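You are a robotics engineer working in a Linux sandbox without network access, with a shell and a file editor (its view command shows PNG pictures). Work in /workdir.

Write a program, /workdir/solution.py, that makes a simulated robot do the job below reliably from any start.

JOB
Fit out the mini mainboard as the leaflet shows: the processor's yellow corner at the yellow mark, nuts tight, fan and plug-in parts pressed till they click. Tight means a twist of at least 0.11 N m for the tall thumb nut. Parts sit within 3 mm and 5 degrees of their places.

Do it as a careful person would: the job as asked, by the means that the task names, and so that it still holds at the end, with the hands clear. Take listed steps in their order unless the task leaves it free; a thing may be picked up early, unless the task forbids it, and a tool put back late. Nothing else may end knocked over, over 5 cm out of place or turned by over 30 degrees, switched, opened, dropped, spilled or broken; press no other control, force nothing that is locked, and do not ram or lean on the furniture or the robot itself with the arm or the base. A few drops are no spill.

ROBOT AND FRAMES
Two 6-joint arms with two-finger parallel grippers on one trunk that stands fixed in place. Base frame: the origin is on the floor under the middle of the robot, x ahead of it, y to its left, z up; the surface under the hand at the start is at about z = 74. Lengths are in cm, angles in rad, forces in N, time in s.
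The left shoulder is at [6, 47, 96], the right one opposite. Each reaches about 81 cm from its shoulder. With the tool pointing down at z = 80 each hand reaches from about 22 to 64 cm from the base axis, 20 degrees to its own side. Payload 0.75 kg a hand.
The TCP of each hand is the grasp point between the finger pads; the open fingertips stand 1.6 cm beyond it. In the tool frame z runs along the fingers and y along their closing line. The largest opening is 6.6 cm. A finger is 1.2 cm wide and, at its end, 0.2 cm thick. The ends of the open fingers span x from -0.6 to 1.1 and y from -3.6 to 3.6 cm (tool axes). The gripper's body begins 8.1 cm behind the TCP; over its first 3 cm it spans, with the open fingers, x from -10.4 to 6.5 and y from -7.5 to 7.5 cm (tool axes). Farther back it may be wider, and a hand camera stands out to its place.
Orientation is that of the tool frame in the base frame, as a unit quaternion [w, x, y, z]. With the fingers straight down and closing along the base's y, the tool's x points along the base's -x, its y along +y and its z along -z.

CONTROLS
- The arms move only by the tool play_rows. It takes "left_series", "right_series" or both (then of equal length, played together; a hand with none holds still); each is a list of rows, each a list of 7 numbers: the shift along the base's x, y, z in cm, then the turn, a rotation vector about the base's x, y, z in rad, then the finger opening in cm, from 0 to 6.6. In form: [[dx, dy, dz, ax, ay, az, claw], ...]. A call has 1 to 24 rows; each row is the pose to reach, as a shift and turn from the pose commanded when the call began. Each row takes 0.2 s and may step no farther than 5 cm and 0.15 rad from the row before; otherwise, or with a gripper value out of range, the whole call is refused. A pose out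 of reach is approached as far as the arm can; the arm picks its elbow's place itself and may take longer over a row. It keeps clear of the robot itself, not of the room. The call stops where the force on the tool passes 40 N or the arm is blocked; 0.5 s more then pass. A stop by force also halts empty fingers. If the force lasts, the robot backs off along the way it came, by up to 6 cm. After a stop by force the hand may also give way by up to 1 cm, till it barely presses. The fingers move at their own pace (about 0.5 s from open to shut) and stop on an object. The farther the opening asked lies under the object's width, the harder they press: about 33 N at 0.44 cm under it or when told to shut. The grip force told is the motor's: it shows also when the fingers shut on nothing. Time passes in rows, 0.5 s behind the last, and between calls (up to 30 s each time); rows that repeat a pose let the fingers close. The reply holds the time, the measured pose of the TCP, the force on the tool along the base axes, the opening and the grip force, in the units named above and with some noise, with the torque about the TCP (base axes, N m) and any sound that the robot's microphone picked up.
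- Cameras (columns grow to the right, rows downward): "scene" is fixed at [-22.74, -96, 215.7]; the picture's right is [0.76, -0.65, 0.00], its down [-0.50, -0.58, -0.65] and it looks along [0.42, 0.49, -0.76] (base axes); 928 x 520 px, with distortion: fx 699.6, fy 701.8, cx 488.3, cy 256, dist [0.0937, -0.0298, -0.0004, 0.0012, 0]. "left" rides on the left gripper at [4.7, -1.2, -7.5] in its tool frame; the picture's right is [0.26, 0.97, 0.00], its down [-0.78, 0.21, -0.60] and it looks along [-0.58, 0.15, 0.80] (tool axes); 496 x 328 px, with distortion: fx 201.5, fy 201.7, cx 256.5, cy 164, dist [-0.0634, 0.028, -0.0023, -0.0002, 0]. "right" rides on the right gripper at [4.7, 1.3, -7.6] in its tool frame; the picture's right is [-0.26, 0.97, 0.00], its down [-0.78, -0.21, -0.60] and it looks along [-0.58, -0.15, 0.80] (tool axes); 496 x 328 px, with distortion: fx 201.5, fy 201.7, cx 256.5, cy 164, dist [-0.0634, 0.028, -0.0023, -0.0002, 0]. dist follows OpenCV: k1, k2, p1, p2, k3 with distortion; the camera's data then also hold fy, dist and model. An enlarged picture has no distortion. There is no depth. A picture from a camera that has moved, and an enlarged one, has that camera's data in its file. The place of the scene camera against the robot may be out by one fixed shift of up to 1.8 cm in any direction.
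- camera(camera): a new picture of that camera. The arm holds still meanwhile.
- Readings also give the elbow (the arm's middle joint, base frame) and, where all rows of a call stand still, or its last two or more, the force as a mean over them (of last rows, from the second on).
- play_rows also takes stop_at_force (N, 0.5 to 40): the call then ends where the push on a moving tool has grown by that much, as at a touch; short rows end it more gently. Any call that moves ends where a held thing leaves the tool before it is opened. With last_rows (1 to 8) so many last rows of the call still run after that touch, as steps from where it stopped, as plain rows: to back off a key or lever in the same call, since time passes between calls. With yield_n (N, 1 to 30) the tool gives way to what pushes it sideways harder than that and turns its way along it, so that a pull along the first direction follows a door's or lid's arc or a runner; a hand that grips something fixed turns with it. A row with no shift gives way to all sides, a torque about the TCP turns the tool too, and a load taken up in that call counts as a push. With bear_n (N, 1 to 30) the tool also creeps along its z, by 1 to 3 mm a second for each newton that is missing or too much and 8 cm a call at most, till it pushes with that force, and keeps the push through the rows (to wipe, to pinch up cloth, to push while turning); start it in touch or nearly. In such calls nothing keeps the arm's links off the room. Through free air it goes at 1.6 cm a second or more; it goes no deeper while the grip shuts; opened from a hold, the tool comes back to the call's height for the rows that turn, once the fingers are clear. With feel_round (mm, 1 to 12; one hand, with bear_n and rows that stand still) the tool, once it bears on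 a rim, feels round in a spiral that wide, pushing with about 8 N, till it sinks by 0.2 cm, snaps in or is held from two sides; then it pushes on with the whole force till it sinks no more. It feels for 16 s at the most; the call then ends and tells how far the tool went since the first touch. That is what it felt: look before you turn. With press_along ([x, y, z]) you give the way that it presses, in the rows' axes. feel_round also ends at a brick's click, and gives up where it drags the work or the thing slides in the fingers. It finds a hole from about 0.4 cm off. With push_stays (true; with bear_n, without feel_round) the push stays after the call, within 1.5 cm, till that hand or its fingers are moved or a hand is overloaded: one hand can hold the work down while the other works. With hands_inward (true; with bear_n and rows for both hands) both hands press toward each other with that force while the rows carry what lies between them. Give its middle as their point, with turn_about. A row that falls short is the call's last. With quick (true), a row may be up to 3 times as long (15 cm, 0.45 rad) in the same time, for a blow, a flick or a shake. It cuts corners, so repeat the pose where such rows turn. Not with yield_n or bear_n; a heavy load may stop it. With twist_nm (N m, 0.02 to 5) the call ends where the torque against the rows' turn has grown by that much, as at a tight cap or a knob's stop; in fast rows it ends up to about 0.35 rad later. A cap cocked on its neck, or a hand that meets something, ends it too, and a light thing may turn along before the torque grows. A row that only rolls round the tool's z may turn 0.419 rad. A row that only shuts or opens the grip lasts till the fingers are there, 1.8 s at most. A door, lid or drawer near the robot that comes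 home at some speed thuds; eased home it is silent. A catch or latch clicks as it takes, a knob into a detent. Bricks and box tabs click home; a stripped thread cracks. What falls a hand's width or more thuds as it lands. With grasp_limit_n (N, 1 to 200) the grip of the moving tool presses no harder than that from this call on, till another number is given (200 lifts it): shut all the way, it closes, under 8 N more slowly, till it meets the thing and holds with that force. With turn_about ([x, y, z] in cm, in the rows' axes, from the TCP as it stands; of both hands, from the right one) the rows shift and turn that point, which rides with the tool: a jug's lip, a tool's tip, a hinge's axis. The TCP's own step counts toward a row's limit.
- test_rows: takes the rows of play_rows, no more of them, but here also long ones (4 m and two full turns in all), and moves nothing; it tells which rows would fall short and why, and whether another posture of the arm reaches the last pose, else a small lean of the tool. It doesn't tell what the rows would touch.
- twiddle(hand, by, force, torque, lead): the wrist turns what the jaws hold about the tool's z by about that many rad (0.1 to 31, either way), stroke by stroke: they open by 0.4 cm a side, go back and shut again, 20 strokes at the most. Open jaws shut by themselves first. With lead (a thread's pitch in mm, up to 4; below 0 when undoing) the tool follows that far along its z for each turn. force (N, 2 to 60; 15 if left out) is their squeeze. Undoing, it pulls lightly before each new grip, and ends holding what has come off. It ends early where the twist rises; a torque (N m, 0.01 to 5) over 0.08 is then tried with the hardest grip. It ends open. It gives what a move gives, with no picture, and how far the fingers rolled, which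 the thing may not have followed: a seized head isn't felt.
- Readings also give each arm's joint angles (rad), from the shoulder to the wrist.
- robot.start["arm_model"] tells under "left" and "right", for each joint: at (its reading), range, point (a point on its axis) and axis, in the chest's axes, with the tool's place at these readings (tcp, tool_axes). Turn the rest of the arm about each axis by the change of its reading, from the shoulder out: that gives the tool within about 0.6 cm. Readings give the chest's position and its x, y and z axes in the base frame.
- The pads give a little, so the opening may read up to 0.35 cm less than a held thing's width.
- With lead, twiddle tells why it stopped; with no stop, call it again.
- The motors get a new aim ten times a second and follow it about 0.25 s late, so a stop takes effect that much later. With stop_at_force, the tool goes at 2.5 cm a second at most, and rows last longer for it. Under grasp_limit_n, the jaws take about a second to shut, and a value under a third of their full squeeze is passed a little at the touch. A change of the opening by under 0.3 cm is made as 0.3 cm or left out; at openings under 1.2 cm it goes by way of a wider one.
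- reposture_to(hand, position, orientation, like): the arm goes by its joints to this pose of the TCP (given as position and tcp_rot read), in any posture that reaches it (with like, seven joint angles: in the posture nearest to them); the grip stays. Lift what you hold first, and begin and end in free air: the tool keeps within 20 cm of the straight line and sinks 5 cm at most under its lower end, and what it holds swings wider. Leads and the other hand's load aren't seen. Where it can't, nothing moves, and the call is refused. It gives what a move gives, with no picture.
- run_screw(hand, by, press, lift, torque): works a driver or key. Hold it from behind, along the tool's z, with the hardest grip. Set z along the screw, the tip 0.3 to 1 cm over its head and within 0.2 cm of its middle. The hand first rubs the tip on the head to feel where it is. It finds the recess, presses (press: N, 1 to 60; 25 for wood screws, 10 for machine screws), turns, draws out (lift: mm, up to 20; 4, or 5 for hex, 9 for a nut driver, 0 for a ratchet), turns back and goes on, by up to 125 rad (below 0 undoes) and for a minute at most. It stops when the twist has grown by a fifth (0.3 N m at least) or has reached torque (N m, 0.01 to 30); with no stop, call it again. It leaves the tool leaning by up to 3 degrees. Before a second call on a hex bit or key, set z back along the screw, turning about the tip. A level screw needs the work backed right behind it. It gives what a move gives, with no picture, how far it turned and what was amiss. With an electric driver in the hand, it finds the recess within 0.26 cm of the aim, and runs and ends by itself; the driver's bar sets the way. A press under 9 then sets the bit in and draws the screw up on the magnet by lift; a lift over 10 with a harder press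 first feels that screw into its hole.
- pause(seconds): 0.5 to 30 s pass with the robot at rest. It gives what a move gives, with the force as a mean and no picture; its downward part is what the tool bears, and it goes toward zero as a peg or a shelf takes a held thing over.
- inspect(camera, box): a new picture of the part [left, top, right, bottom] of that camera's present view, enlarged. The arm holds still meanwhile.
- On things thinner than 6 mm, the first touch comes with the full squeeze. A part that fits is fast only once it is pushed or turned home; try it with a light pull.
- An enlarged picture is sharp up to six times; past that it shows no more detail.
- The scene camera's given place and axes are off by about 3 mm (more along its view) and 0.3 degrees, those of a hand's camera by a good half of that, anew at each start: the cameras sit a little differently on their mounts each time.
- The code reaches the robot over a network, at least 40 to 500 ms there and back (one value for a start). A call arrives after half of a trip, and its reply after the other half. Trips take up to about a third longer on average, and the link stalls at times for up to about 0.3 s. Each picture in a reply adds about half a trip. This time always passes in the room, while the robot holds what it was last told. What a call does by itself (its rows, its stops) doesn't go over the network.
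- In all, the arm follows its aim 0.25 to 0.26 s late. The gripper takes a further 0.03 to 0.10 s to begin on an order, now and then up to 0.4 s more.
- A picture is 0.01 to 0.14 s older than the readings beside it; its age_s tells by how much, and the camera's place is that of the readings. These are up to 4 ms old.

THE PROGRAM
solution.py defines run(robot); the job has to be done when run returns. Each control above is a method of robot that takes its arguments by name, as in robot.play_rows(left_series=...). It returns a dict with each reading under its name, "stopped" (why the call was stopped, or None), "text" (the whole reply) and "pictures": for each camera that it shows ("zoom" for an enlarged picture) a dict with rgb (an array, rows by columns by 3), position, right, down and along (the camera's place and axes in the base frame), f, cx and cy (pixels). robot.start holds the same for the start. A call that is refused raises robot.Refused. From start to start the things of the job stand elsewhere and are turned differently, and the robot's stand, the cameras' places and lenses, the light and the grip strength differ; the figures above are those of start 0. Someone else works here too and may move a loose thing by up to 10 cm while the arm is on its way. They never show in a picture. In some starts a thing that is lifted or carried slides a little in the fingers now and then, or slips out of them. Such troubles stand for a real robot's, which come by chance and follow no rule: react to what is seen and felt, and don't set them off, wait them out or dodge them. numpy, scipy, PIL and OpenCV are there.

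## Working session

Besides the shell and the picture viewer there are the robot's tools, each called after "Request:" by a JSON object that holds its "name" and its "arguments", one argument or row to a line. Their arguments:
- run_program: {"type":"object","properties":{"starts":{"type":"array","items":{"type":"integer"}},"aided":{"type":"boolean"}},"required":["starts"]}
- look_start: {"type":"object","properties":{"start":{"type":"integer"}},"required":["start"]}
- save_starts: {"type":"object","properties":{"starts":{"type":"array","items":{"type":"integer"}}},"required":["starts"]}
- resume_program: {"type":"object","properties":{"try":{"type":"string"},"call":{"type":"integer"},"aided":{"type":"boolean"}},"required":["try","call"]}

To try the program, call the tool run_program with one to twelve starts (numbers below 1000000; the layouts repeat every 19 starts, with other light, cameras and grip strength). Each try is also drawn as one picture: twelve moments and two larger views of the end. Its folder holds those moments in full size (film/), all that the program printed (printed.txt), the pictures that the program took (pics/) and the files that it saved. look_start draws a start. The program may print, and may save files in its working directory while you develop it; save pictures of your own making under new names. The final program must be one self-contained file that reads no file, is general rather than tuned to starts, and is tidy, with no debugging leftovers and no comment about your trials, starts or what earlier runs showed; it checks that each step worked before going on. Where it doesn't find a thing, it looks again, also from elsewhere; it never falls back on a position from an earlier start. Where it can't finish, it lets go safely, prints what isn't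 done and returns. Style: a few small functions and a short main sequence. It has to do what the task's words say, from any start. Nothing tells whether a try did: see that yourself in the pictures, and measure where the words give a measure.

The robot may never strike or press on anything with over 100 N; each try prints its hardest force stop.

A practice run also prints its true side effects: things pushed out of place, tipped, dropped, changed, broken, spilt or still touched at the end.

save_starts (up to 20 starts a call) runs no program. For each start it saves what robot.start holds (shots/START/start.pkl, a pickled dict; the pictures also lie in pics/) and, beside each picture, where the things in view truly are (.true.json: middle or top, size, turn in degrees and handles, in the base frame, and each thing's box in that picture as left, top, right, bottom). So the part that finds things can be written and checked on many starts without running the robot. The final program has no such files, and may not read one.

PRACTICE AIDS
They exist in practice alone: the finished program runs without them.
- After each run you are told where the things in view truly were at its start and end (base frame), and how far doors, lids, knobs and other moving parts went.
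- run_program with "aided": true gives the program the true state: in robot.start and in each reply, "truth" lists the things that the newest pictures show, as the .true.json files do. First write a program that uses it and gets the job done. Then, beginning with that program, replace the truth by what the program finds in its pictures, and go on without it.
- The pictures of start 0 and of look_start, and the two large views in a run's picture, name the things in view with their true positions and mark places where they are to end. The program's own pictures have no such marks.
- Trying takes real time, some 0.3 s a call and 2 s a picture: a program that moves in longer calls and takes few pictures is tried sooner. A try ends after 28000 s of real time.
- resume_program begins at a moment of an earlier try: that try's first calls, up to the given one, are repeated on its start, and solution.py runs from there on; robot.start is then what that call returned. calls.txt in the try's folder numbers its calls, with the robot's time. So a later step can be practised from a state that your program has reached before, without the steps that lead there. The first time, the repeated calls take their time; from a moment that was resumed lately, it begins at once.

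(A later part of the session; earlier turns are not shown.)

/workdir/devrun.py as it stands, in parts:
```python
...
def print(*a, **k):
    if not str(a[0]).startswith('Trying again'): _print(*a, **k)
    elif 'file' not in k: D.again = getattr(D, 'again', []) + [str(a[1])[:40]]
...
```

Request:
{"name": "run_program", "arguments": {
  "starts": [0,20,2,3,4,5,25,26,8,9,29,30],
  "aided": true
}}

```text
start 0: the program ran to its end; ended at 520 s after 276 calls; force stops 0; side effects: none; picture: runs/070_start0/film.png
truly, at the start (base frame, cm): green mainboard middle [45.4, -2.4, 76.0], turned -87.0 degrees; processor middle [36.8, 12.5, 75.7], turned -75.0 degrees; low cooler middle [48.9, 21.4, 75.5], turned 1.0 degrees; orange spacer middle [52.4, 13.3, 74.6], turned 4.0 degrees; orange spacer middle [44.5, 14.1, 74.6], turned 160.0 degrees; orange spacer middle [50.1, 31.3, 74.6], turned -96.0 degrees; orange spacer middle [52.1, 34.7, 74.6], turned -126.0 degrees; tall thumb nut middle [58.9, -12.7, 75.0], turned -123.0 degrees; tall thumb nut middle [50.6, -18.7, 75.0], turned -22.0 degrees; tall thumb nut middle [54.3, -30.1, 75.3], turned -173.0 degrees; tall thumb nut middle [70.3, -39.2, 75.0], turned 154.0 degrees; red memory module middle [40.1, -20.2, 76.2], turned -93.0 degrees; red memory module middle [39.9, -24.4, 76.2], turned -93.0 degrees; small fan middle [36.4, 24.2, 74.6], turned -43.0 degrees; blue drive middle [39.4, -34.9, 74.6], turned -149.0 degrees; gold heat sink middle [50.4, -34.9, 74.8], turned -109.0 degrees
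truly, at the end (base frame, cm): green mainboard middle [45.4, -2.4, 76.0], turned -87.0 degrees; processor middle [46.5, -0.1, 75.8], turned -88.0 degrees; low cooler middle [48.9, 21.4, 75.5], turned 1.0 degrees; orange spacer middle [52.4, 13.3, 74.6], turned 4.0 degrees; orange spacer middle [44.5, 14.1, 74.6], turned 160.0 degrees; orange spacer middle [50.1, 31.3, 74.6], turned -96.0 degrees; orange spacer middle [52.1, 34.7, 74.6], turned -126.0 degrees; tall thumb nut middle [50.6, -18.7, 75.0], turned -22.0 degrees; tall thumb nut middle [54.3, -30.1, 75.3], turned -173.0 degrees; tall thumb nut middle [70.3, -39.2, 75.0], turned 154.0 degrees; red memory module middle [40.1, -20.2, 76.2], turned -93.0 degrees; red memory module middle [39.9, -24.4, 76.2], turned -93.0 degrees; small fan middle [36.4, 24.2, 74.6], turned -43.0 degrees; blue drive middle [39.1, -44.6, 74.6], turned -158.0 degrees; gold heat sink middle [50.4, -34.9, 74.8], turned -109.0 degrees; purple radio module middle [54.9, -42.5, 74.7], turned 101.0 degrees
processor True True
setbacks [] calls 276 min 17

start 20: the program ran to its end; ended at 383 s after 263 calls; force stops 0; side effects: none; picture: runs/070_start20/film.png
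truly, at the start (base frame, cm): green mainboard middle [42.7, 7.2, 76.0], turned 1.0 degrees; processor middle [42.9, 22.3, 75.7], turned -107.0 degrees; low cooler middle [48.1, 32.6, 75.5], turned 84.0 degrees; orange spacer middle [30.2, 26.0, 74.6], turned 93.0 degrees; orange spacer middle [60.4, 39.0, 74.6], turned -14.0 degrees; orange spacer middle [30.0, 33.5, 74.6], turned -79.0 degrees; orange spacer middle [29.4, 21.7, 74.6], turned 93.0 degrees; tall thumb nut middle [46.4, -8.4, 75.0], turned 53.0 degrees; tall thumb nut middle [50.0, -16.4, 75.8], turned -71.0 degrees; tall thumb nut middle [57.6, -20.0, 75.0], turned 8.0 degrees; tall thumb nut middle [62.9, -26.3, 75.0], turned 103.0 degrees; red memory module middle [35.7, -5.9, 76.2], turned -101.0 degrees; red memory module middle [34.9, -10.0, 76.2], turned -101.0 degrees; small fan middle [36.1, 32.1, 74.6], turned -101.0 degrees; blue drive middle [42.3, -20.2, 74.6], turned -128.0 degrees; gold heat sink middle [32.9, -21.8, 74.8], turned -123.0 degrees
truly, at the end (base frame, cm): green mainboard middle [42.7, 7.2, 76.0], turned 1.0 degrees; processor middle [40.5, 8.3, 75.8], turned 1.0 degrees; low cooler middle [48.1, 32.6, 75.5], turned 84.0 degrees; orange spacer middle [30.2, 26.0, 74.6], turned 93.0 degrees; orange spacer middle [60.4, 39.0, 74.6], turned -14.0 degrees; orange spacer middle [30.0, 33.5, 74.6], turned -79.0 degrees; orange spacer middle [29.4, 21.7, 74.6], turned 93.0 degrees; tall thumb nut middle [46.4, -8.4, 75.0], turned 53.0 degrees; tall thumb nut middle [50.0, -16.4, 75.8], turned -71.0 degrees; red memory module middle [35.7, -5.9, 76.2], turned -101.0 degrees; red memory module middle [34.9, -10.0, 76.2], turned -101.0 degrees; small fan middle [36.1,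 32.1, 74.6], turned -101.0 degrees; blue drive middle [42.3, -20.2, 74.6], turned -128.0 degrees; gold heat sink middle [32.9, -21.8, 74.8], turned -123.0 degrees; processor rest middle [42.9, 22.3, 74.7], turned -107.0 degrees; purple keycap middle [27.0, 64.6, 74.5], turned -90.0 degrees
processor True True
setbacks ["the processor wasn't gripped as planned"] calls 263 min 13

start 2: the program ran to its end; ended at 450 s after 370 calls; force stops 0; side effects: none; picture: runs/070_start2/film.png
truly, at the start (base frame, cm): green mainboard middle [52.6, 6.0, 76.0], turned -93.0 degrees; processor middle [43.0, 26.4, 75.7], turned -65.0 degrees; low cooler middle [53.2, 22.2, 75.5], turned -86.0 degrees; orange spacer middle [44.6, 32.3, 74.6], turned 66.0 degrees; orange spacer middle [66.5, 36.1, 74.6], turned 152.0 degrees; orange spacer middle [42.9, 41.9, 74.6], turned 2.0 degrees; orange spacer middle [40.1, 5.7, 74.6], turned -154.0 degrees; tall thumb nut middle [59.2, -7.9, 75.3], turned 165.0 degrees; tall thumb nut middle [61.2, -12.1, 76.4], turned -90.0 degrees; tall thumb nut middle [55.4, -16.9, 75.0], turned 53.0 degrees; tall thumb nut middle [56.9, -32.7, 75.0], turned 44.0 degrees; red memory module middle [47.7, -6.9, 76.2], turned -90.0 degrees; red memory module middle [47.7, -11.1, 76.2], turned -90.0 degrees; small fan middle [52.0, 34.0, 74.6], turned 107.0 degrees; blue drive middle [46.3, -23.6, 74.6], turned -2.0 degrees; gold heat sink middle [43.8, 19.8, 74.8], turned 152.0 degrees
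truly, at the end (base frame, cm): green mainboard middle [52.6, 6.0, 76.0], turned -93.0 degrees; processor middle [43.0, 26.4, 75.7], turned -65.0 degrees; low cooler middle [53.2, 22.2, 75.5], turned -86.0 degrees; orange spacer middle [44.6, 32.3, 74.6], turned 66.0 degrees; orange spacer middle [66.5, 36.1, 74.6], turned 152.0 degrees; orange spacer middle [42.9, 41.9, 74.6], turned 2.0 degrees; orange spacer middle [40.1, 5.7, 74.6], turned -154.0 degrees; tall thumb nut middle [59.2, -7.9, 75.3], turned 165.0 degrees; tall thumb nut middle [61.2, -12.1, 76.4], turned -90.0 degrees; tall thumb nut middle [55.4, -16.9, 75.0], turned 53.0 degrees; tall thumb nut middle [56.9, -32.7, 75.0], turned 44.0 degrees; red memory module middle [47.7, -6.9, 76.2], turned -90.0 degrees; red memory module middle [47.7, -11.1, 76.2], turned -90.0 degrees; small fan middle [52.0, 34.0, 74.6], turned 107.0 degrees; blue drive middle [47.7, 9.6, 76.4], turned -16.0 degrees; gold heat sink middle [43.8, 19.8, 74.8], turned 152.0 degrees
drive True False
setbacks ['no drive was found', 'no drive was found', 'no drive was found', 'no drive was found'] calls 370 min 23

start 3: the program ran to its end; ended at 728 s after 506 calls; force stops 0; side effects: none; picture: runs/070_start3/film.png
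truly, at the start (base frame, cm): green mainboard middle [37.5, -0.7, 76.0], turned -84.0 degrees; processor middle [31.1, 18.0, 75.7], turned -71.0 degrees; low cooler middle [41.1, 16.9, 75.5], turned -9.0 degrees; orange spacer middle [24.9, 1.3, 74.6], turned -104.0 degrees; orange spacer middle [24.1, 10.8, 74.6], turned -150.0 degrees; orange spacer middle [31.9, 24.6, 74.6], turned -136.0 degrees; orange spacer middle [29.9, 28.7, 74.6], turned -167.0 degrees; tall thumb nut middle [43.4, -16.9, 75.0], turned -93.0 degrees; tall thumb nut middle [46.2, -22.1, 76.4], turned -90.0 degrees; tall thumb nut middle [52.0, -28.8, 75.0], turned 164.0 degrees; tall thumb nut middle [57.8, -34.0, 75.0], turned 10.0 degrees; red memory module middle [32.8, -16.2, 76.2], turned -86.0 degrees; red memory module middle [33.0, -20.3, 76.2], turned -86.0 degrees; small fan middle [41.8, 27.0, 74.6], turned -61.0 degrees; blue drive middle [28.2, -37.5, 74.6], turned -7.0 degrees; gold heat sink middle [53.8, -38.9, 74.8], turned -92.0 degrees
truly, at the end (base frame, cm): green mainboard middle [37.5, -0.7, 76.0], turned -84.0 degrees; processor middle [38.5, 1.6, 75.8], turned -84.0 degrees; low cooler middle [41.1, 16.9, 75.5], turned -9.0 degrees; orange spacer middle [24.9, 1.3, 74.6], turned -104.0 degrees; orange spacer middle [24.1, 10.8, 74.6], turned -150.0 degrees; orange spacer middle [31.9, 24.6, 74.6], turned -136.0 degrees; orange spacer middle [29.9, 28.7, 74.6], turned -167.0 degrees; tall thumb nut middle [43.4, -16.9, 75.0], turned -93.0 degrees; tall thumb nut middle [46.2, -22.1, 76.4], turned -90.0 degrees; tall thumb nut middle [52.0, -28.8, 75.0], turned 164.0 degrees; tall thumb nut middle [57.8, -34.0, 75.0], turned 10.0 degrees; red memory module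 middle [32.8, -16.2, 76.2], turned -86.0 degrees; red memory module middle [33.0, -20.3, 76.2], turned -86.0 degrees; small fan middle [41.8, 27.0, 74.6], turned -61.0 degrees; blue drive middle [28.2, -37.5, 74.6], turned -7.0 degrees; gold heat sink middle [53.8, -38.9, 74.8], turned -92.0 degrees
processor True True
setbacks ["the processor didn't get to its seat", 'the right arm was stopped: stopped in ro'] calls 506 min 22

start 4: the program ran to its end; ended at 544 s after 403 calls; force stops 0; side effects: none; picture: runs/070_start4/film.png
truly, at the start (base frame, cm): green mainboard middle [40.8, 2.9, 76.0], turned -92.0 degrees; processor middle [30.9, 19.0, 75.7], turned -93.0 degrees; low cooler middle [46.3, 20.5, 75.5], turned -86.0 degrees; orange spacer middle [46.1, 35.7, 74.6], turned -87.0 degrees; orange spacer middle [36.5, 41.0, 74.6], turned -29.0 degrees; orange spacer middle [60.6, 30.0, 74.6], turned 125.0 degrees; orange spacer middle [38.3, 16.4, 74.6], turned -101.0 degrees; tall thumb nut middle [46.2, -10.0, 75.0], turned -21.0 degrees; tall thumb nut middle [49.3, -15.5, 75.3], turned 130.0 degrees; tall thumb nut middle [68.8, -22.3, 75.0], turned -33.0 degrees; tall thumb nut middle [50.5, -32.6, 75.0], turned 174.0 degrees; red memory module middle [35.7, -9.8, 76.2], turned -92.0 degrees; red memory module middle [35.6, -14.0, 76.2], turned -92.0 degrees; small fan middle [37.3, 34.9, 74.6], turned -148.0 degrees; blue drive middle [33.8, -25.6, 74.6], turned -75.0 degrees; gold heat sink middle [28.1, -21.5, 74.8], turned -44.0 degrees
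truly, at the end (base frame, cm): green mainboard middle [40.8, 2.9, 76.0], turned -92.0 degrees; processor middle [30.9, 19.0, 75.7], turned -93.0 degrees; low cooler middle [46.3, 20.5, 75.5], turned -86.0 degrees; orange spacer middle [46.1, 35.7, 74.6], turned -87.0 degrees; orange spacer middle [36.5, 41.0, 74.6], turned -29.0 degrees; orange spacer middle [60.6, 30.0, 74.6], turned 125.0 degrees; orange spacer middle [38.3, 16.4, 74.6], turned -101.0 degrees; tall thumb nut middle [46.2, -10.0, 75.0], turned -21.0 degrees; tall thumb nut middle [49.3, -15.5, 75.3], turned 130.0 degrees; tall thumb nut middle [68.8, -22.3, 75.0], turned -33.0 degrees; tall thumb nut middle [50.5, -32.6, 75.0], turned 174.0 degrees; red memory module middle [35.7, -9.8, 76.2], turned -92.0 degrees; red memory module middle [35.6, -14.0, 76.2], turned -92.0 degrees; small fan middle [37.3, 34.9, 74.6], turned -148.0 degrees; blue drive middle [33.8, -25.6, 74.6], turned -75.0 degrees; gold heat sink middle [34.5, 0.5, 76.4], turned -92.0 degrees
heat sink True True
setbacks ["the heat sink isn't where it was seen", "the heat sink isn't where it was seen", "the heat sink wasn't gripped as planned"] calls 403 min 19

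start 5: the program ran to its end; ended at 440 s after 348 calls; force stops 0; side effects: none; picture: runs/070_start5/film.png
truly, at the start (base frame, cm): green mainboard middle [48.6, -1.4, 76.0], turned -90.0 degrees; processor middle [35.6, 12.4, 75.7], turned -78.0 degrees; low cooler middle [51.6, 15.7, 75.5], turned -86.0 degrees; orange spacer middle [43.4, 18.7, 74.6], turned -144.0 degrees; orange spacer middle [47.7, 29.0, 74.6], turned -48.0 degrees; orange spacer middle [36.9, 23.3, 74.6], turned 134.0 degrees; tall thumb nut middle [56.2, -17.3, 76.4], turned -90.0 degrees; tall thumb nut middle [52.2, -21.2, 75.0], turned 25.0 degrees; tall thumb nut middle [51.6, -26.6, 74.9], turned 146.0 degrees; tall thumb nut middle [52.5, -32.1, 75.0], turned 122.0 degrees; red memory module middle [41.6, -19.4, 76.2], turned -79.0 degrees; red memory module middle [42.4, -23.6, 76.2], turned -79.0 degrees; small fan middle [48.2, 35.8, 74.6], turned 42.0 degrees; blue drive middle [38.9, -39.3, 74.6], turned -115.0 degrees; gold heat sink middle [65.3, -30.6, 74.8], turned 19.0 degrees; purple radio module middle [39.2, -31.1, 74.7], turned -161.0 degrees
truly, at the end (base frame, cm): green mainboard middle [48.6, -1.4, 76.0], turned -90.0 degrees; processor middle [49.8, 0.8, 75.8], turned -91.0 degrees; low cooler middle [51.6, 15.7, 75.5], turned -86.0 degrees; orange spacer middle [43.4, 18.7, 74.6], turned -144.0 degrees; orange spacer middle [47.7, 29.0, 74.6], turned -48.0 degrees; orange spacer middle [36.9, 23.3, 74.6], turned 134.0 degrees; orange spacer middle [56.8, 32.1, 74.6], turned 65.0 degrees; tall thumb nut middle [56.2, -17.3, 76.4], turned -90.0 degrees; tall thumb nut middle [51.6, -26.6, 74.9], turned 146.0 degrees; tall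 thumb nut middle [52.5, -32.1, 75.0], turned 122.0 degrees; red memory module middle [41.6, -19.4, 76.2], turned -79.0 degrees; red memory module middle [42.4, -23.6, 76.2], turned -79.0 degrees; small fan middle [48.2, 35.8, 74.6], turned 42.0 degrees; blue drive middle [38.9, -39.3, 74.6], turned -115.0 degrees; gold heat sink middle [65.3, -30.6, 74.8], turned 19.0 degrees; purple radio module middle [39.2, -31.1, 74.7], turned -161.0 degrees
processor True True
setbacks ['the left arm was stopped: stopped in row'] calls 348 min 13

start 25: the program ran to its end; ended at 498 s after 391 calls; force stops 0; side effects: none; picture: runs/070_start25/film.png
truly, at the start (base frame, cm): green mainboard middle [42.4, 6.0, 76.0], turned -94.0 degrees; processor middle [30.6, 26.1, 75.7], turned -111.0 degrees; low cooler middle [43.1, 27.9, 75.5], turned -80.0 degrees; orange spacer middle [31.9, 33.0, 74.6], turned -101.0 degrees; orange spacer middle [51.4, 45.7, 74.6], turned 52.0 degrees; orange spacer middle [29.3, 16.6, 74.6], turned 94.0 degrees; orange spacer middle [33.6, 36.7, 74.6], turned 11.0 degrees; tall thumb nut middle [47.5, -7.8, 75.0], turned -124.0 degrees; tall thumb nut middle [46.1, -14.7, 75.0], turned 95.0 degrees; tall thumb nut middle [45.4, -23.0, 75.0], turned 167.0 degrees; tall thumb nut middle [40.1, -34.5, 75.0], turned -163.0 degrees; red memory module middle [37.7, -6.9, 76.2], turned -90.0 degrees; red memory module middle [37.7, -11.1, 76.2], turned -90.0 degrees; small fan middle [32.4, 42.1, 74.6], turned 11.0 degrees; blue drive middle [35.5, -24.7, 74.6], turned -107.0 degrees; gold heat sink middle [30.6, -17.4, 74.8], turned 171.0 degrees
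truly, at the end (base frame, cm): green mainboard middle [42.4, 6.0, 76.0], turned -94.0 degrees; processor middle [30.6, 26.1, 75.7], turned -111.0 degrees; low cooler middle [43.1, 27.9, 75.5], turned -80.0 degrees; orange spacer middle [31.9, 33.0, 74.6], turned -101.0 degrees; orange spacer middle [51.4, 45.7, 74.6], turned 52.0 degrees; orange spacer middle [29.3, 16.6, 74.6], turned 94.0 degrees; orange spacer middle [33.6, 36.7, 74.6], turned 11.0 degrees; tall thumb nut middle [47.5, -7.8, 75.0], turned -124.0 degrees; tall thumb nut middle [46.1, -14.7, 75.0], turned 95.0 degrees; tall thumb nut middle [45.4, -23.0, 75.0], turned 167.0 degrees; tall thumb nut middle [40.1, -34.5, 75.0], turned -163.0 degrees; red memory module middle [37.7, -6.9, 76.2], turned -90.0 degrees; red memory module middle [37.7, -11.1, 76.2], turned -90.0 degrees; small fan middle [32.4, 42.1, 74.6], turned 11.0 degrees; blue drive middle [37.9, 5.9, 76.3], turned -113.0 degrees; gold heat sink middle [30.6, -17.4, 74.8], turned 171.0 degrees
drive True False
setbacks ['no drive was found', "the drive isn't where it was seen", "the drive isn't where it was seen", "the drive isn't where it was seen"] calls 391 min 22

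start 26: the program ran to its end; ended at 506 s after 379 calls; force stops 0; side effects: none; picture: runs/070_start26/film.png
truly, at the start (base frame, cm): green mainboard middle [34.7, 5.3, 76.0], turned 0.0 degrees; processor middle [33.5, 20.9, 75.7], turned -104.0 degrees; low cooler middle [44.1, 21.6, 75.5], turned -74.0 degrees; orange spacer middle [50.9, 11.7, 74.6], turned 175.0 degrees; orange spacer middle [28.1, 33.0, 74.6], turned 13.0 degrees; orange spacer middle [48.4, 40.4, 74.6], turned 50.0 degrees; orange spacer middle [36.5, 32.9, 74.6], turned 144.0 degrees; tall thumb nut middle [51.4, -1.6, 75.0], turned -172.0 degrees; tall thumb nut middle [47.4, -6.5, 75.0], turned -80.0 degrees; tall thumb nut middle [62.9, -19.3, 75.0], turned -134.0 degrees; tall thumb nut middle [68.7, -19.3, 75.0], turned 82.0 degrees; red memory module middle [36.0, -9.4, 76.2], turned -85.0 degrees; red memory module middle [36.4, -13.6, 76.2], turned -85.0 degrees; small fan middle [49.9, 48.1, 74.6], turned -72.0 degrees; blue drive middle [65.1, -29.6, 74.6], turned -37.0 degrees; gold heat sink middle [52.2, -29.8, 74.8], turned 160.0 degrees
truly, at the end (base frame, cm): green mainboard middle [34.7, 5.3, 76.0], turned 0.0 degrees; processor middle [29.7, 3.3, 76.9], turned 118.0 degrees; low cooler middle [44.1, 21.6, 75.5], turned -74.0 degrees; orange spacer middle [50.9, 11.7, 74.6], turned 175.0 degrees; orange spacer middle [28.1, 33.0, 74.6], turned 13.0 degrees; orange spacer middle [48.4, 40.4, 74.6], turned 50.0 degrees; orange spacer middle [36.5, 32.9, 74.6], turned 144.0 degrees; tall thumb nut middle [51.4, -1.6, 75.0], turned -172.0 degrees; tall thumb nut middle [47.4, -6.5, 75.0], turned -80.0 degrees; tall thumb nut middle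 [62.9, -19.3, 75.0], turned -134.0 degrees; red memory module middle [36.0, -9.4, 76.2], turned -85.0 degrees; red memory module middle [36.4, -13.6, 76.2], turned -85.0 degrees; small fan middle [49.9, 48.1, 74.6], turned -72.0 degrees; blue drive middle [65.1, -29.6, 74.6], turned -37.0 degrees; purple radio module middle [37.7, -26.6, 74.7], turned 37.0 degrees; processor rest middle [33.5, 20.8, 74.7], turned -104.0 degrees
processor True False
setbacks ["the processor isn't where it was seen", 'no processor was found', "the processor isn't where it was seen", "the processor isn't where it was seen"] calls 379 min 20

start 8: the program ran to its end; ended at 322 s after 241 calls; force stops 0; side effects: none; picture: runs/070_start8/film.png
truly, at the start (base frame, cm): green mainboard middle [46.0, 1.0, 76.0], turned -90.0 degrees; processor middle [36.3, 15.3, 75.7], turned -81.0 degrees; low cooler middle [39.1, 39.2, 75.5], turned 22.0 degrees; orange spacer middle [33.4, 1.2, 74.6], turned -109.0 degrees; orange spacer middle [52.7, 15.9, 74.6], turned 119.0 degrees; orange spacer middle [49.3, 16.3, 74.6], turned -116.0 degrees; orange spacer middle [64.3, 32.6, 74.6], turned -122.0 degrees; tall thumb nut middle [52.5, -16.3, 75.0], turned -114.0 degrees; tall thumb nut middle [54.9, -26.8, 75.8], turned -20.0 degrees; tall thumb nut middle [41.4, -23.5, 75.0], turned 141.0 degrees; tall thumb nut middle [63.1, -36.1, 75.0], turned -178.0 degrees; red memory module middle [42.7, -11.9, 76.2], turned -90.0 degrees; red memory module middle [42.7, -16.1, 76.2], turned -90.0 degrees; small fan middle [39.6, 24.8, 74.6], turned 80.0 degrees; blue drive middle [69.6, -25.2, 74.6], turned -123.0 degrees; gold heat sink middle [36.2, -20.8, 74.8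], turned 23.0 degrees
truly, at the end (base frame, cm): green mainboard middle [46.0, 1.0, 76.0], turned -90.0 degrees; processor middle [36.3, 15.3, 75.7], turned -81.0 degrees; low cooler middle [39.1, 39.2, 75.5], turned 22.0 degrees; orange spacer middle [33.4, 1.2, 74.6], turned -109.0 degrees; orange spacer middle [52.7, 15.9, 74.6], turned 119.0 degrees; orange spacer middle [49.3, 16.3, 74.6], turned -116.0 degrees; orange spacer middle [64.3, 32.6, 74.6], turned -122.0 degrees; tall thumb nut middle [52.5, -16.3, 75.0], turned -114.0 degrees; tall thumb nut middle [54.9, -26.8, 75.8], turned -20.0 degrees; tall thumb nut middle [41.4, -23.5, 75.0], turned 141.0 degrees; tall thumb nut middle [63.1, -36.1, 75.0], turned -178.0 degrees; red memory module middle [42.7, -11.9, 76.2], turned -90.0 degrees; red memory module middle [42.7, -16.1, 76.2], turned -90.0 degrees; small fan middle [39.6, 24.8, 74.6], turned 80.0 degrees; blue drive middle [69.6, -25.2, 74.6], turned -123.0 degrees; gold heat sink middle [36.2, -20.8, 74.8], turned 23.0 degrees
radio True True
setbacks [] calls 241 min 14

start 9: the program ran to its end; ended at 467 s after 399 calls; force stops 0; side effects: none; picture: runs/070_start9/film.png
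truly, at the start (base frame, cm): green mainboard middle [47.7, 3.3, 76.0], turned -91.0 degrees; processor middle [36.3, 17.0, 75.7], turned -91.0 degrees; low cooler middle [47.4, 21.5, 75.5], turned -93.0 degrees; orange spacer middle [33.7, 27.1, 74.6], turned -10.0 degrees; orange spacer middle [43.8, 30.2, 74.6], turned 173.0 degrees; orange spacer middle [37.5, 41.2, 74.6], turned 44.0 degrees; orange spacer middle [57.4, 16.0, 74.6], turned -144.0 degrees; tall thumb nut middle [50.1, -11.0, 75.0], turned -54.0 degrees; tall thumb nut middle [56.6, -19.7, 76.4], turned -93.0 degrees; tall thumb nut middle [53.5, -23.8, 75.2], turned 152.0 degrees; tall thumb nut middle [64.5, -28.8, 75.0], turned 133.0 degrees; red memory module middle [39.3, -15.1, 76.2], turned -92.0 degrees; red memory module middle [39.2, -19.3, 76.2], turned -92.0 degrees; small fan middle [53.7, 32.8, 74.6], turned -49.0 degrees; blue drive middle [43.3, -30.1, 74.6], turned -107.0 degrees; gold heat sink middle [34.1, 3.1, 74.8], turned 43.0 degrees
truly, at the end (base frame, cm): green mainboard middle [47.7, 3.3, 76.0], turned -91.0 degrees; processor middle [18.4, -6.3, 4.9], turned -66.0 degrees; low cooler middle [47.4, 21.5, 75.5], turned -93.0 degrees; orange spacer middle [33.7, 27.1, 74.6], turned -10.0 degrees; orange spacer middle [43.8, 30.2, 74.6], turned 173.0 degrees; orange spacer middle [37.5, 41.2, 74.6], turned 44.0 degrees; orange spacer middle [57.4, 16.0, 74.6], turned -144.0 degrees; tall thumb nut middle [50.1, -11.0, 75.0], turned -54.0 degrees; tall thumb nut middle [56.6, -19.7, 76.4], turned -93.0 degrees; tall thumb nut middle [53.5, -23.8, 75.2], turned 152.0 degrees; tall thumb nut middle [64.5, -28.8, 75.0], turned 133.0 degrees; red memory module middle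 [39.3, -15.1, 76.2], turned -92.0 degrees; red memory module middle [39.2, -19.3, 76.2], turned -92.0 degrees; small fan middle [53.7, 32.8, 74.6], turned -49.0 degrees; blue drive middle [43.3, -30.1, 74.6], turned -107.0 degrees; gold heat sink middle [34.1, 3.1, 74.8], turned 43.0 degrees
processor True False
setbacks ['no processor was found', 'the left arm was stopped: stopped in row', "the processor isn't where it was seen", 'no way was found to take the processor'] calls 399 min 19

start 29: the program ran to its end; ended at 613 s after 515 calls; force stops 0; side effects: none; picture: runs/070_start29/film.png
truly, at the start (base frame, cm): green mainboard middle [35.3, -11.1, 76.0], turned -94.0 degrees; processor middle [28.3, 3.4, 75.7], turned -86.0 degrees; low cooler middle [39.0, 7.1, 75.5], turned -88.0 degrees; orange spacer middle [35.7, 25.6, 74.6], turned 31.0 degrees; orange spacer middle [47.7, -0.9, 74.6], turned -2.0 degrees; orange spacer middle [39.0, 19.3, 74.6], turned 49.0 degrees; tall thumb nut middle [44.9, -23.2, 74.9], turned 101.0 degrees; tall thumb nut middle [43.2, -30.4, 75.2], turned -150.0 degrees; tall thumb nut middle [47.2, -38.4, 75.8], turned 178.0 degrees; tall thumb nut middle [43.8, -46.1, 75.0], turned -27.0 degrees; red memory module middle [33.6, -27.0, 76.2], turned -91.0 degrees; red memory module middle [33.5, -31.2, 76.2], turned -91.0 degrees; small fan middle [27.2, 23.5, 74.6], turned 82.0 degrees; blue drive middle [26.0, -45.5, 74.6], turned 11.0 degrees; gold heat sink middle [37.9, -49.8, 74.8], turned 39.0 degrees; purple radio module middle [38.7, -40.3, 74.7], turned -99.0 degrees
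truly, at the end (base frame, cm): green mainboard middle [35.3, -11.1, 76.0], turned -94.0 degrees; processor middle [28.3, 3.4, 75.7], turned -86.0 degrees; low cooler middle [39.0, 7.1, 75.5], turned -88.0 degrees; orange spacer middle [35.7, 25.6, 74.6], turned 31.0 degrees; orange spacer middle [47.7, -0.9, 74.6], turned -2.0 degrees; orange spacer middle [39.0, 19.3, 74.6], turned 49.0 degrees; tall thumb nut middle [44.9, -23.2, 74.9], turned 101.0 degrees; tall thumb nut middle [43.2, -30.4, 75.2], turned -150.0 degrees; tall thumb nut middle [47.2, -38.4, 75.8], turned 178.0 degrees; tall thumb nut middle [43.8, -46.1, 75.0], turned -27.0 degrees; red memory module middle [33.6, -27.0, 76.2], turned -91.0 degrees; red memory module middle [33.5, -31.2, 76.2], turned -91.0 degrees; small fan middle [27.2, 23.5, 74.6], turned 82.0 degrees; blue drive middle [26.0, -45.5, 74.6], turned 11.0 degrees; gold heat sink middle [37.9, -49.8, 74.8], turned 39.0 degrees; purple radio module middle [38.7, -40.3, 74.7], turned -99.0 degrees
ne 2107, in _call_hook
    if _time.time() - D.t0 > MINUTES * 60: raise TimeoutError('dev budget')
                                           ^^^^^^^^^^^^^^^^^^^^^^^^^^^^^^^^
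TimeoutError: dev budget

setbacks ["the drive isn't where it was seen", "the drive isn't where it was seen", "the drive isn't where it was seen", "the drive isn't where it was seen", "the drive isn't where it was seen", "the drive isn't where it was seen", 'no way was found to take the drive', 'no way was found to take the drive'] calls 515 min 24

start 30: the program ran to its end; ended at 495 s after 371 calls; force stops 0; side effects: none; picture: runs/070_start30/film.png
truly, at the start (base frame, cm): green mainboard middle [43.3, -4.1, 76.0], turned -88.0 degrees; processor middle [30.3, 13.4, 75.7], turned -78.0 degrees; low cooler middle [45.7, 16.1, 75.5], turned -108.0 degrees; orange spacer middle [27.4, 1.2, 74.6], turned -24.0 degrees; orange spacer middle [37.7, 15.6, 74.6], turned 75.0 degrees; orange spacer middle [48.7, 31.3, 74.6], turned -68.0 degrees; orange spacer middle [57.7, 23.4, 74.6], turned 157.0 degrees; tall thumb nut middle [50.3, -23.2, 75.8], turned 82.0 degrees; tall thumb nut middle [56.0, -31.5, 75.0], turned -29.0 degrees; tall thumb nut middle [45.8, -33.0, 75.0], turned -158.0 degrees; red memory module middle [37.9, -18.8, 76.2], turned -101.0 degrees; red memory module middle [37.2, -22.9, 76.2], turned -101.0 degrees; small fan middle [34.3, 36.8, 74.6], turned -151.0 degrees; blue drive middle [39.2, -35.0, 74.6], turned -112.0 degrees; gold heat sink middle [63.3, -29.2, 74.8], turned 141.0 degrees; purple radio module middle [64.2, -37.4, 74.7], turned 95.0 degrees
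truly, at the end (base frame, cm): green mainboard middle [43.3, -4.1, 76.0], turned -88.0 degrees; processor middle [30.3, 13.4, 75.7], turned -78.0 degrees; low cooler middle [45.7, 16.1, 75.5], turned -108.0 degrees; orange spacer middle [27.4, 1.2, 74.6], turned -24.0 degrees; orange spacer middle [37.7, 15.6, 74.6], turned 75.0 degrees; orange spacer middle [57.7, 23.4, 74.6], turned 157.0 degrees; tall thumb nut middle [51.2, -17.3, 76.4], turned -90.0 degrees; tall thumb nut middle [50.3, -23.2, 75.8], turned 82.0 degrees; tall thumb nut middle [56.0, -31.5, 75.0], turned -29.0 degrees; tall thumb nut middle [45.8, -33.0, 75.0], turned -158.0 degrees; red memory module middle [37.9, -18.8, 76.2], turned -101.0 degrees; red memory module middle [37.2, -22.9, 76.2], turned -101.0 degrees; small fan middle [34.3, 36.8, 74.6], turned -151.0 degrees; blue drive middle [39.2, -35.0, 74.6], turned -112.0 degrees; gold heat sink middle [45.6, -5.6, 76.4], turned 112.0 degrees; purple radio module middle [64.2, -37.4, 74.7], turned 95.0 degrees
heat sink True False
setbacks ['no heat sink was found', 'no heat sink was found', 'no heat sink was found', 'no heat sink was found'] calls 371 min 20
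```

```bash
cd /workdir; cat tmp/t82.out | tail -40; wc -l src/*; ls
```

```text
063_start120 32s 19 [] []
063_start115 52s 19 [] []
063_start127 33s 19 [('nut', 1.2), ('nut', 1.3)] []
063_start124 77s 19 [('nut', 1.4)] []
063_start117 53s 19 [] []
063_start129 42s 19 [] []
063_start118 47s 19 [('nut', 1.4)] []
063_start122 46s 19 [] []
063_start121 77s 19 [] []
063_start123 90s 19 [('nut', 1.5)] []
063_start131 42s 19 [('nut', 1.3)] []
063_start116 54s 19 [('nut', 34.0)] []
multiprocessing.pool.RemoteTraceback: 
"""
Traceback (most recent call last):
  File "/workdir/t82.py", line 12, in one
    t0=time.process_time(); take_stock(world,views); find=_find; bad=[]
                            ~~~~~~~~~~^^^^^^^^^^^^^
  File "<string>", line 1064, in take_stock
AttributeError: 'World' object has no attribute 'last_seen'
"""

The above exception was the direct cause of the following exception:

Traceback (most recent call last):
  File "/workdir/t82.py", line 18, in <module>
    Pool(2).map(one,[d.split('/')[-1] for p in sys.argv[1:] for d in glob.glob(f'/workdir/runs/{p}_start*')],1)
    ~~~~~~~~~~~^^^^^^^^^^^^^^^^^^^^^^^^^^^^^^^^^^^^^^^^^^^^^^^^^^^^^^^^^^^^^^^^^^^^^^^^^^^^^^^^^^^^^^^^^^^^^^^^
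AttributeError: 'World' object has no attribute 'last_seen'
  135 src/1_geometry.py
  203 src/2_vision.py
   97 src/3_shapes.py
  173 src/4_hand.py
  238 src/5_find.py
  118 src/6_calibrate.py
  103 src/7_world.py
  254 src/8_plan.py
  249 src/9_moves.py
  270 src/9b_seat.py
   99 src/9c_main.py
 1939 total
__pycache__
build.py
core.py
dev.py
devkit.py
devrun.py
dv.py
e1.py
e10.py
e11.py
e12.py
e13.py
e14.py
e15.py
e16.py
e17.py
e18.py
e19.py
e2.py
e20.py
e21.py
e22.py
e23.py
e3.py
e30.py
e4.py
e40.py
e41.py
e42.py
e43.py
e44.py
e45.py
e5.py
e6.py
e7.py
e8.py
e9.py
ecal.py
ed.py
ekit.py
endv.py
final_A.py
fk.py
kin.py
lg.sh
mb.py
mb2.py
mf.py
mk.py
mk2.py
mk3.py
ml.py
mm.py
mp.py
mt.py
mv.py
p1.py
p2.py
p3.py
p4.py
p5.py
p6.py
p7.py
p8.py
pics
ps.py
pv.py
q.py
q2.py
q3.py
q4.py
runs
rv.py
sf.py
shots
sl.py
solution.py
src
src_049
src_050
src_055
src_057
src_060
src_062
src_063
src_064
src_069
src_old
st.py
start0
sv.py
sv2.py
t1.py
t10.py
t11.py
t12.py
t13.py
t2.py
t3.py
t30.py
t31.py
t32.py
t33.py
t34.py
t35.py
t36.py
t37.py
t38.py
t39.py
t4.py
t40.py
t41.py
t42.py
t43.py
t44.py
t45.py
t46.py
t47.py
t48.py
t5.py
t50.py
t51.py
t52.py
t53.py
t54.py
t55.py
t56.py
t57.py
t58.py
t6.py
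t60.py
t61.py
t62.py
t63.py
t64.py
t65.py
t66.py
t67.py
t7.py
t70.py
t71.py
t72.py
t73.py
t74.py
t75.py
t76.py
t77.py
t78.py
t79.py
t8.py
t80.py
t81.py
t82.py
t83.py
t84.py
t85.py
t9.py
t90.py
t91.py
t92.py
t93.py
t94.py
t95.py
t96.py
t97.py
t98.py
tmp
tools_m.py
tr.py
vis.py
```

```bash
cd /workdir; cat t82.py; diff <(python3 - <<'E'
print(open('final_A.py').read())
E
) <(cat src/*.py) | head -120
```

```text
# first survey of whole runs again, with the present code: compare with the stock of the run
exec(open('/workdir/rv.py').read().split("if __name__")[0])
from multiprocessing import Pool
import time
def one(tag):
    r=rec(tag); cks=sorted(int(f.split('ck')[-1][:-4]) for f in glob.glob(r['dir']+'/ck*.pkl'))
    world=undump(f"{r['dir']}/ck{cks[1]}.pkl"); after=undump(f"{r['dir']}/ck{cks[2]}.pkl"); views=survey_views(r); furnish(world,views)
    global find
    _find=find; notes=[]
    def find(b,k,*a):
        T,sh=_find(b,k,*a); notes.append((k,round(float(sh),2))); return T,sh
    t0=time.process_time(); take_stock(world,views); find=_find; bad=[]
    truth=[x for l in r['log'] if l[0]<cks[1]+55 for x in l[3].get('truth',[])]
    for t in world.loose:
        d=min([np.linalg.norm(middle(t.solids,t.T)-x['centre']) for x in truth if NAMES.get(x['name'])==t.kind] or [-1])
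        if not 0<=d<1.1 and t.kind in PARTS and (d>0 or t.kind!='radio'): bad.append((t.kind,round(float(d),1)))
    print(tag,f'{time.process_time()-t0:.0f}s',len(world.loose),bad,[n for n in notes if n[1]<.62],flush=True)
Pool(2).map(one,[d.split('/')[-1] for p in sys.argv[1:] for d in glob.glob(f'/workdir/runs/{p}_start*')],1)
339,340d338
< 
< 
412c410,411
<                   box(0, 0, 1.58, 1.58, .135, .58, (1.3, 1.28, 1.25), (.45, .6, .5), cut=.11), mark(-1.425, -1.425, 1.275, .58)],
---
>                   box(0, 0, 1.58, 1.58, .135, .58, (1.3, 1.28, 1.25), (.45, .6, .5), cut=.11), mark(-1.425, -1.425, 1.275, .58),
>                   box(0, 0, 1.87, 1.87, -.005, 0, (.44, .84, .58))],
437,438d435
< 
< 
612,613d608
< 
< 
624c619,621
< HINTS = {('memory', 'memory rack'): [pose((x, 0, -.6)) for x in (-2.1, 2.1)],
---
> HINTS = {('memory', 'memory'): [pose(X * x) for x in (-4.2, 4.2)],  # where the second kind is likely to be, seen from the first
>          ('memory', 'memory rack'): [pose((x, 0, -.6)) for x in (-2.1, 2.1)],
>          ('memory rack', 'memory'): [pose((x, 0, .6)) for x in (-2.1, 2.1)],
809c806
<         tries.append((T, share - handicap - .5 * buried))
---
>         tries.append((T, share - handicap - .7 * buried))
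812,814c809,810
<         if vote(backdrops, middle(solids, T)[None]) > -.1:
<             consider(T)
<     for _ in range(6):
---
>         consider(T)
>     for _ in range(16):
816c812
<         if heat.max() < .05 or best(tries)[1] > .75:
---
>         if heat.max() < .03 or best(tries)[1] > .75:
851,852d846
< 
< 
971,972d964
< 
< 
1061c1053
<         hints += [thing.T @ hint for thing in world.loose for hint in HINTS.get((thing.kind, kind), ())]
---
>         hints += [thing.T @ hint for thing in world.loose + before for hint in HINTS.get((thing.kind, kind), ())]
1076,1077d1067
< 
< 
1332,1333d1321
< 
< 
1583,1584d1570
< 
< 
1855,1856d1840
< 
< 
1956d1939
< 
```

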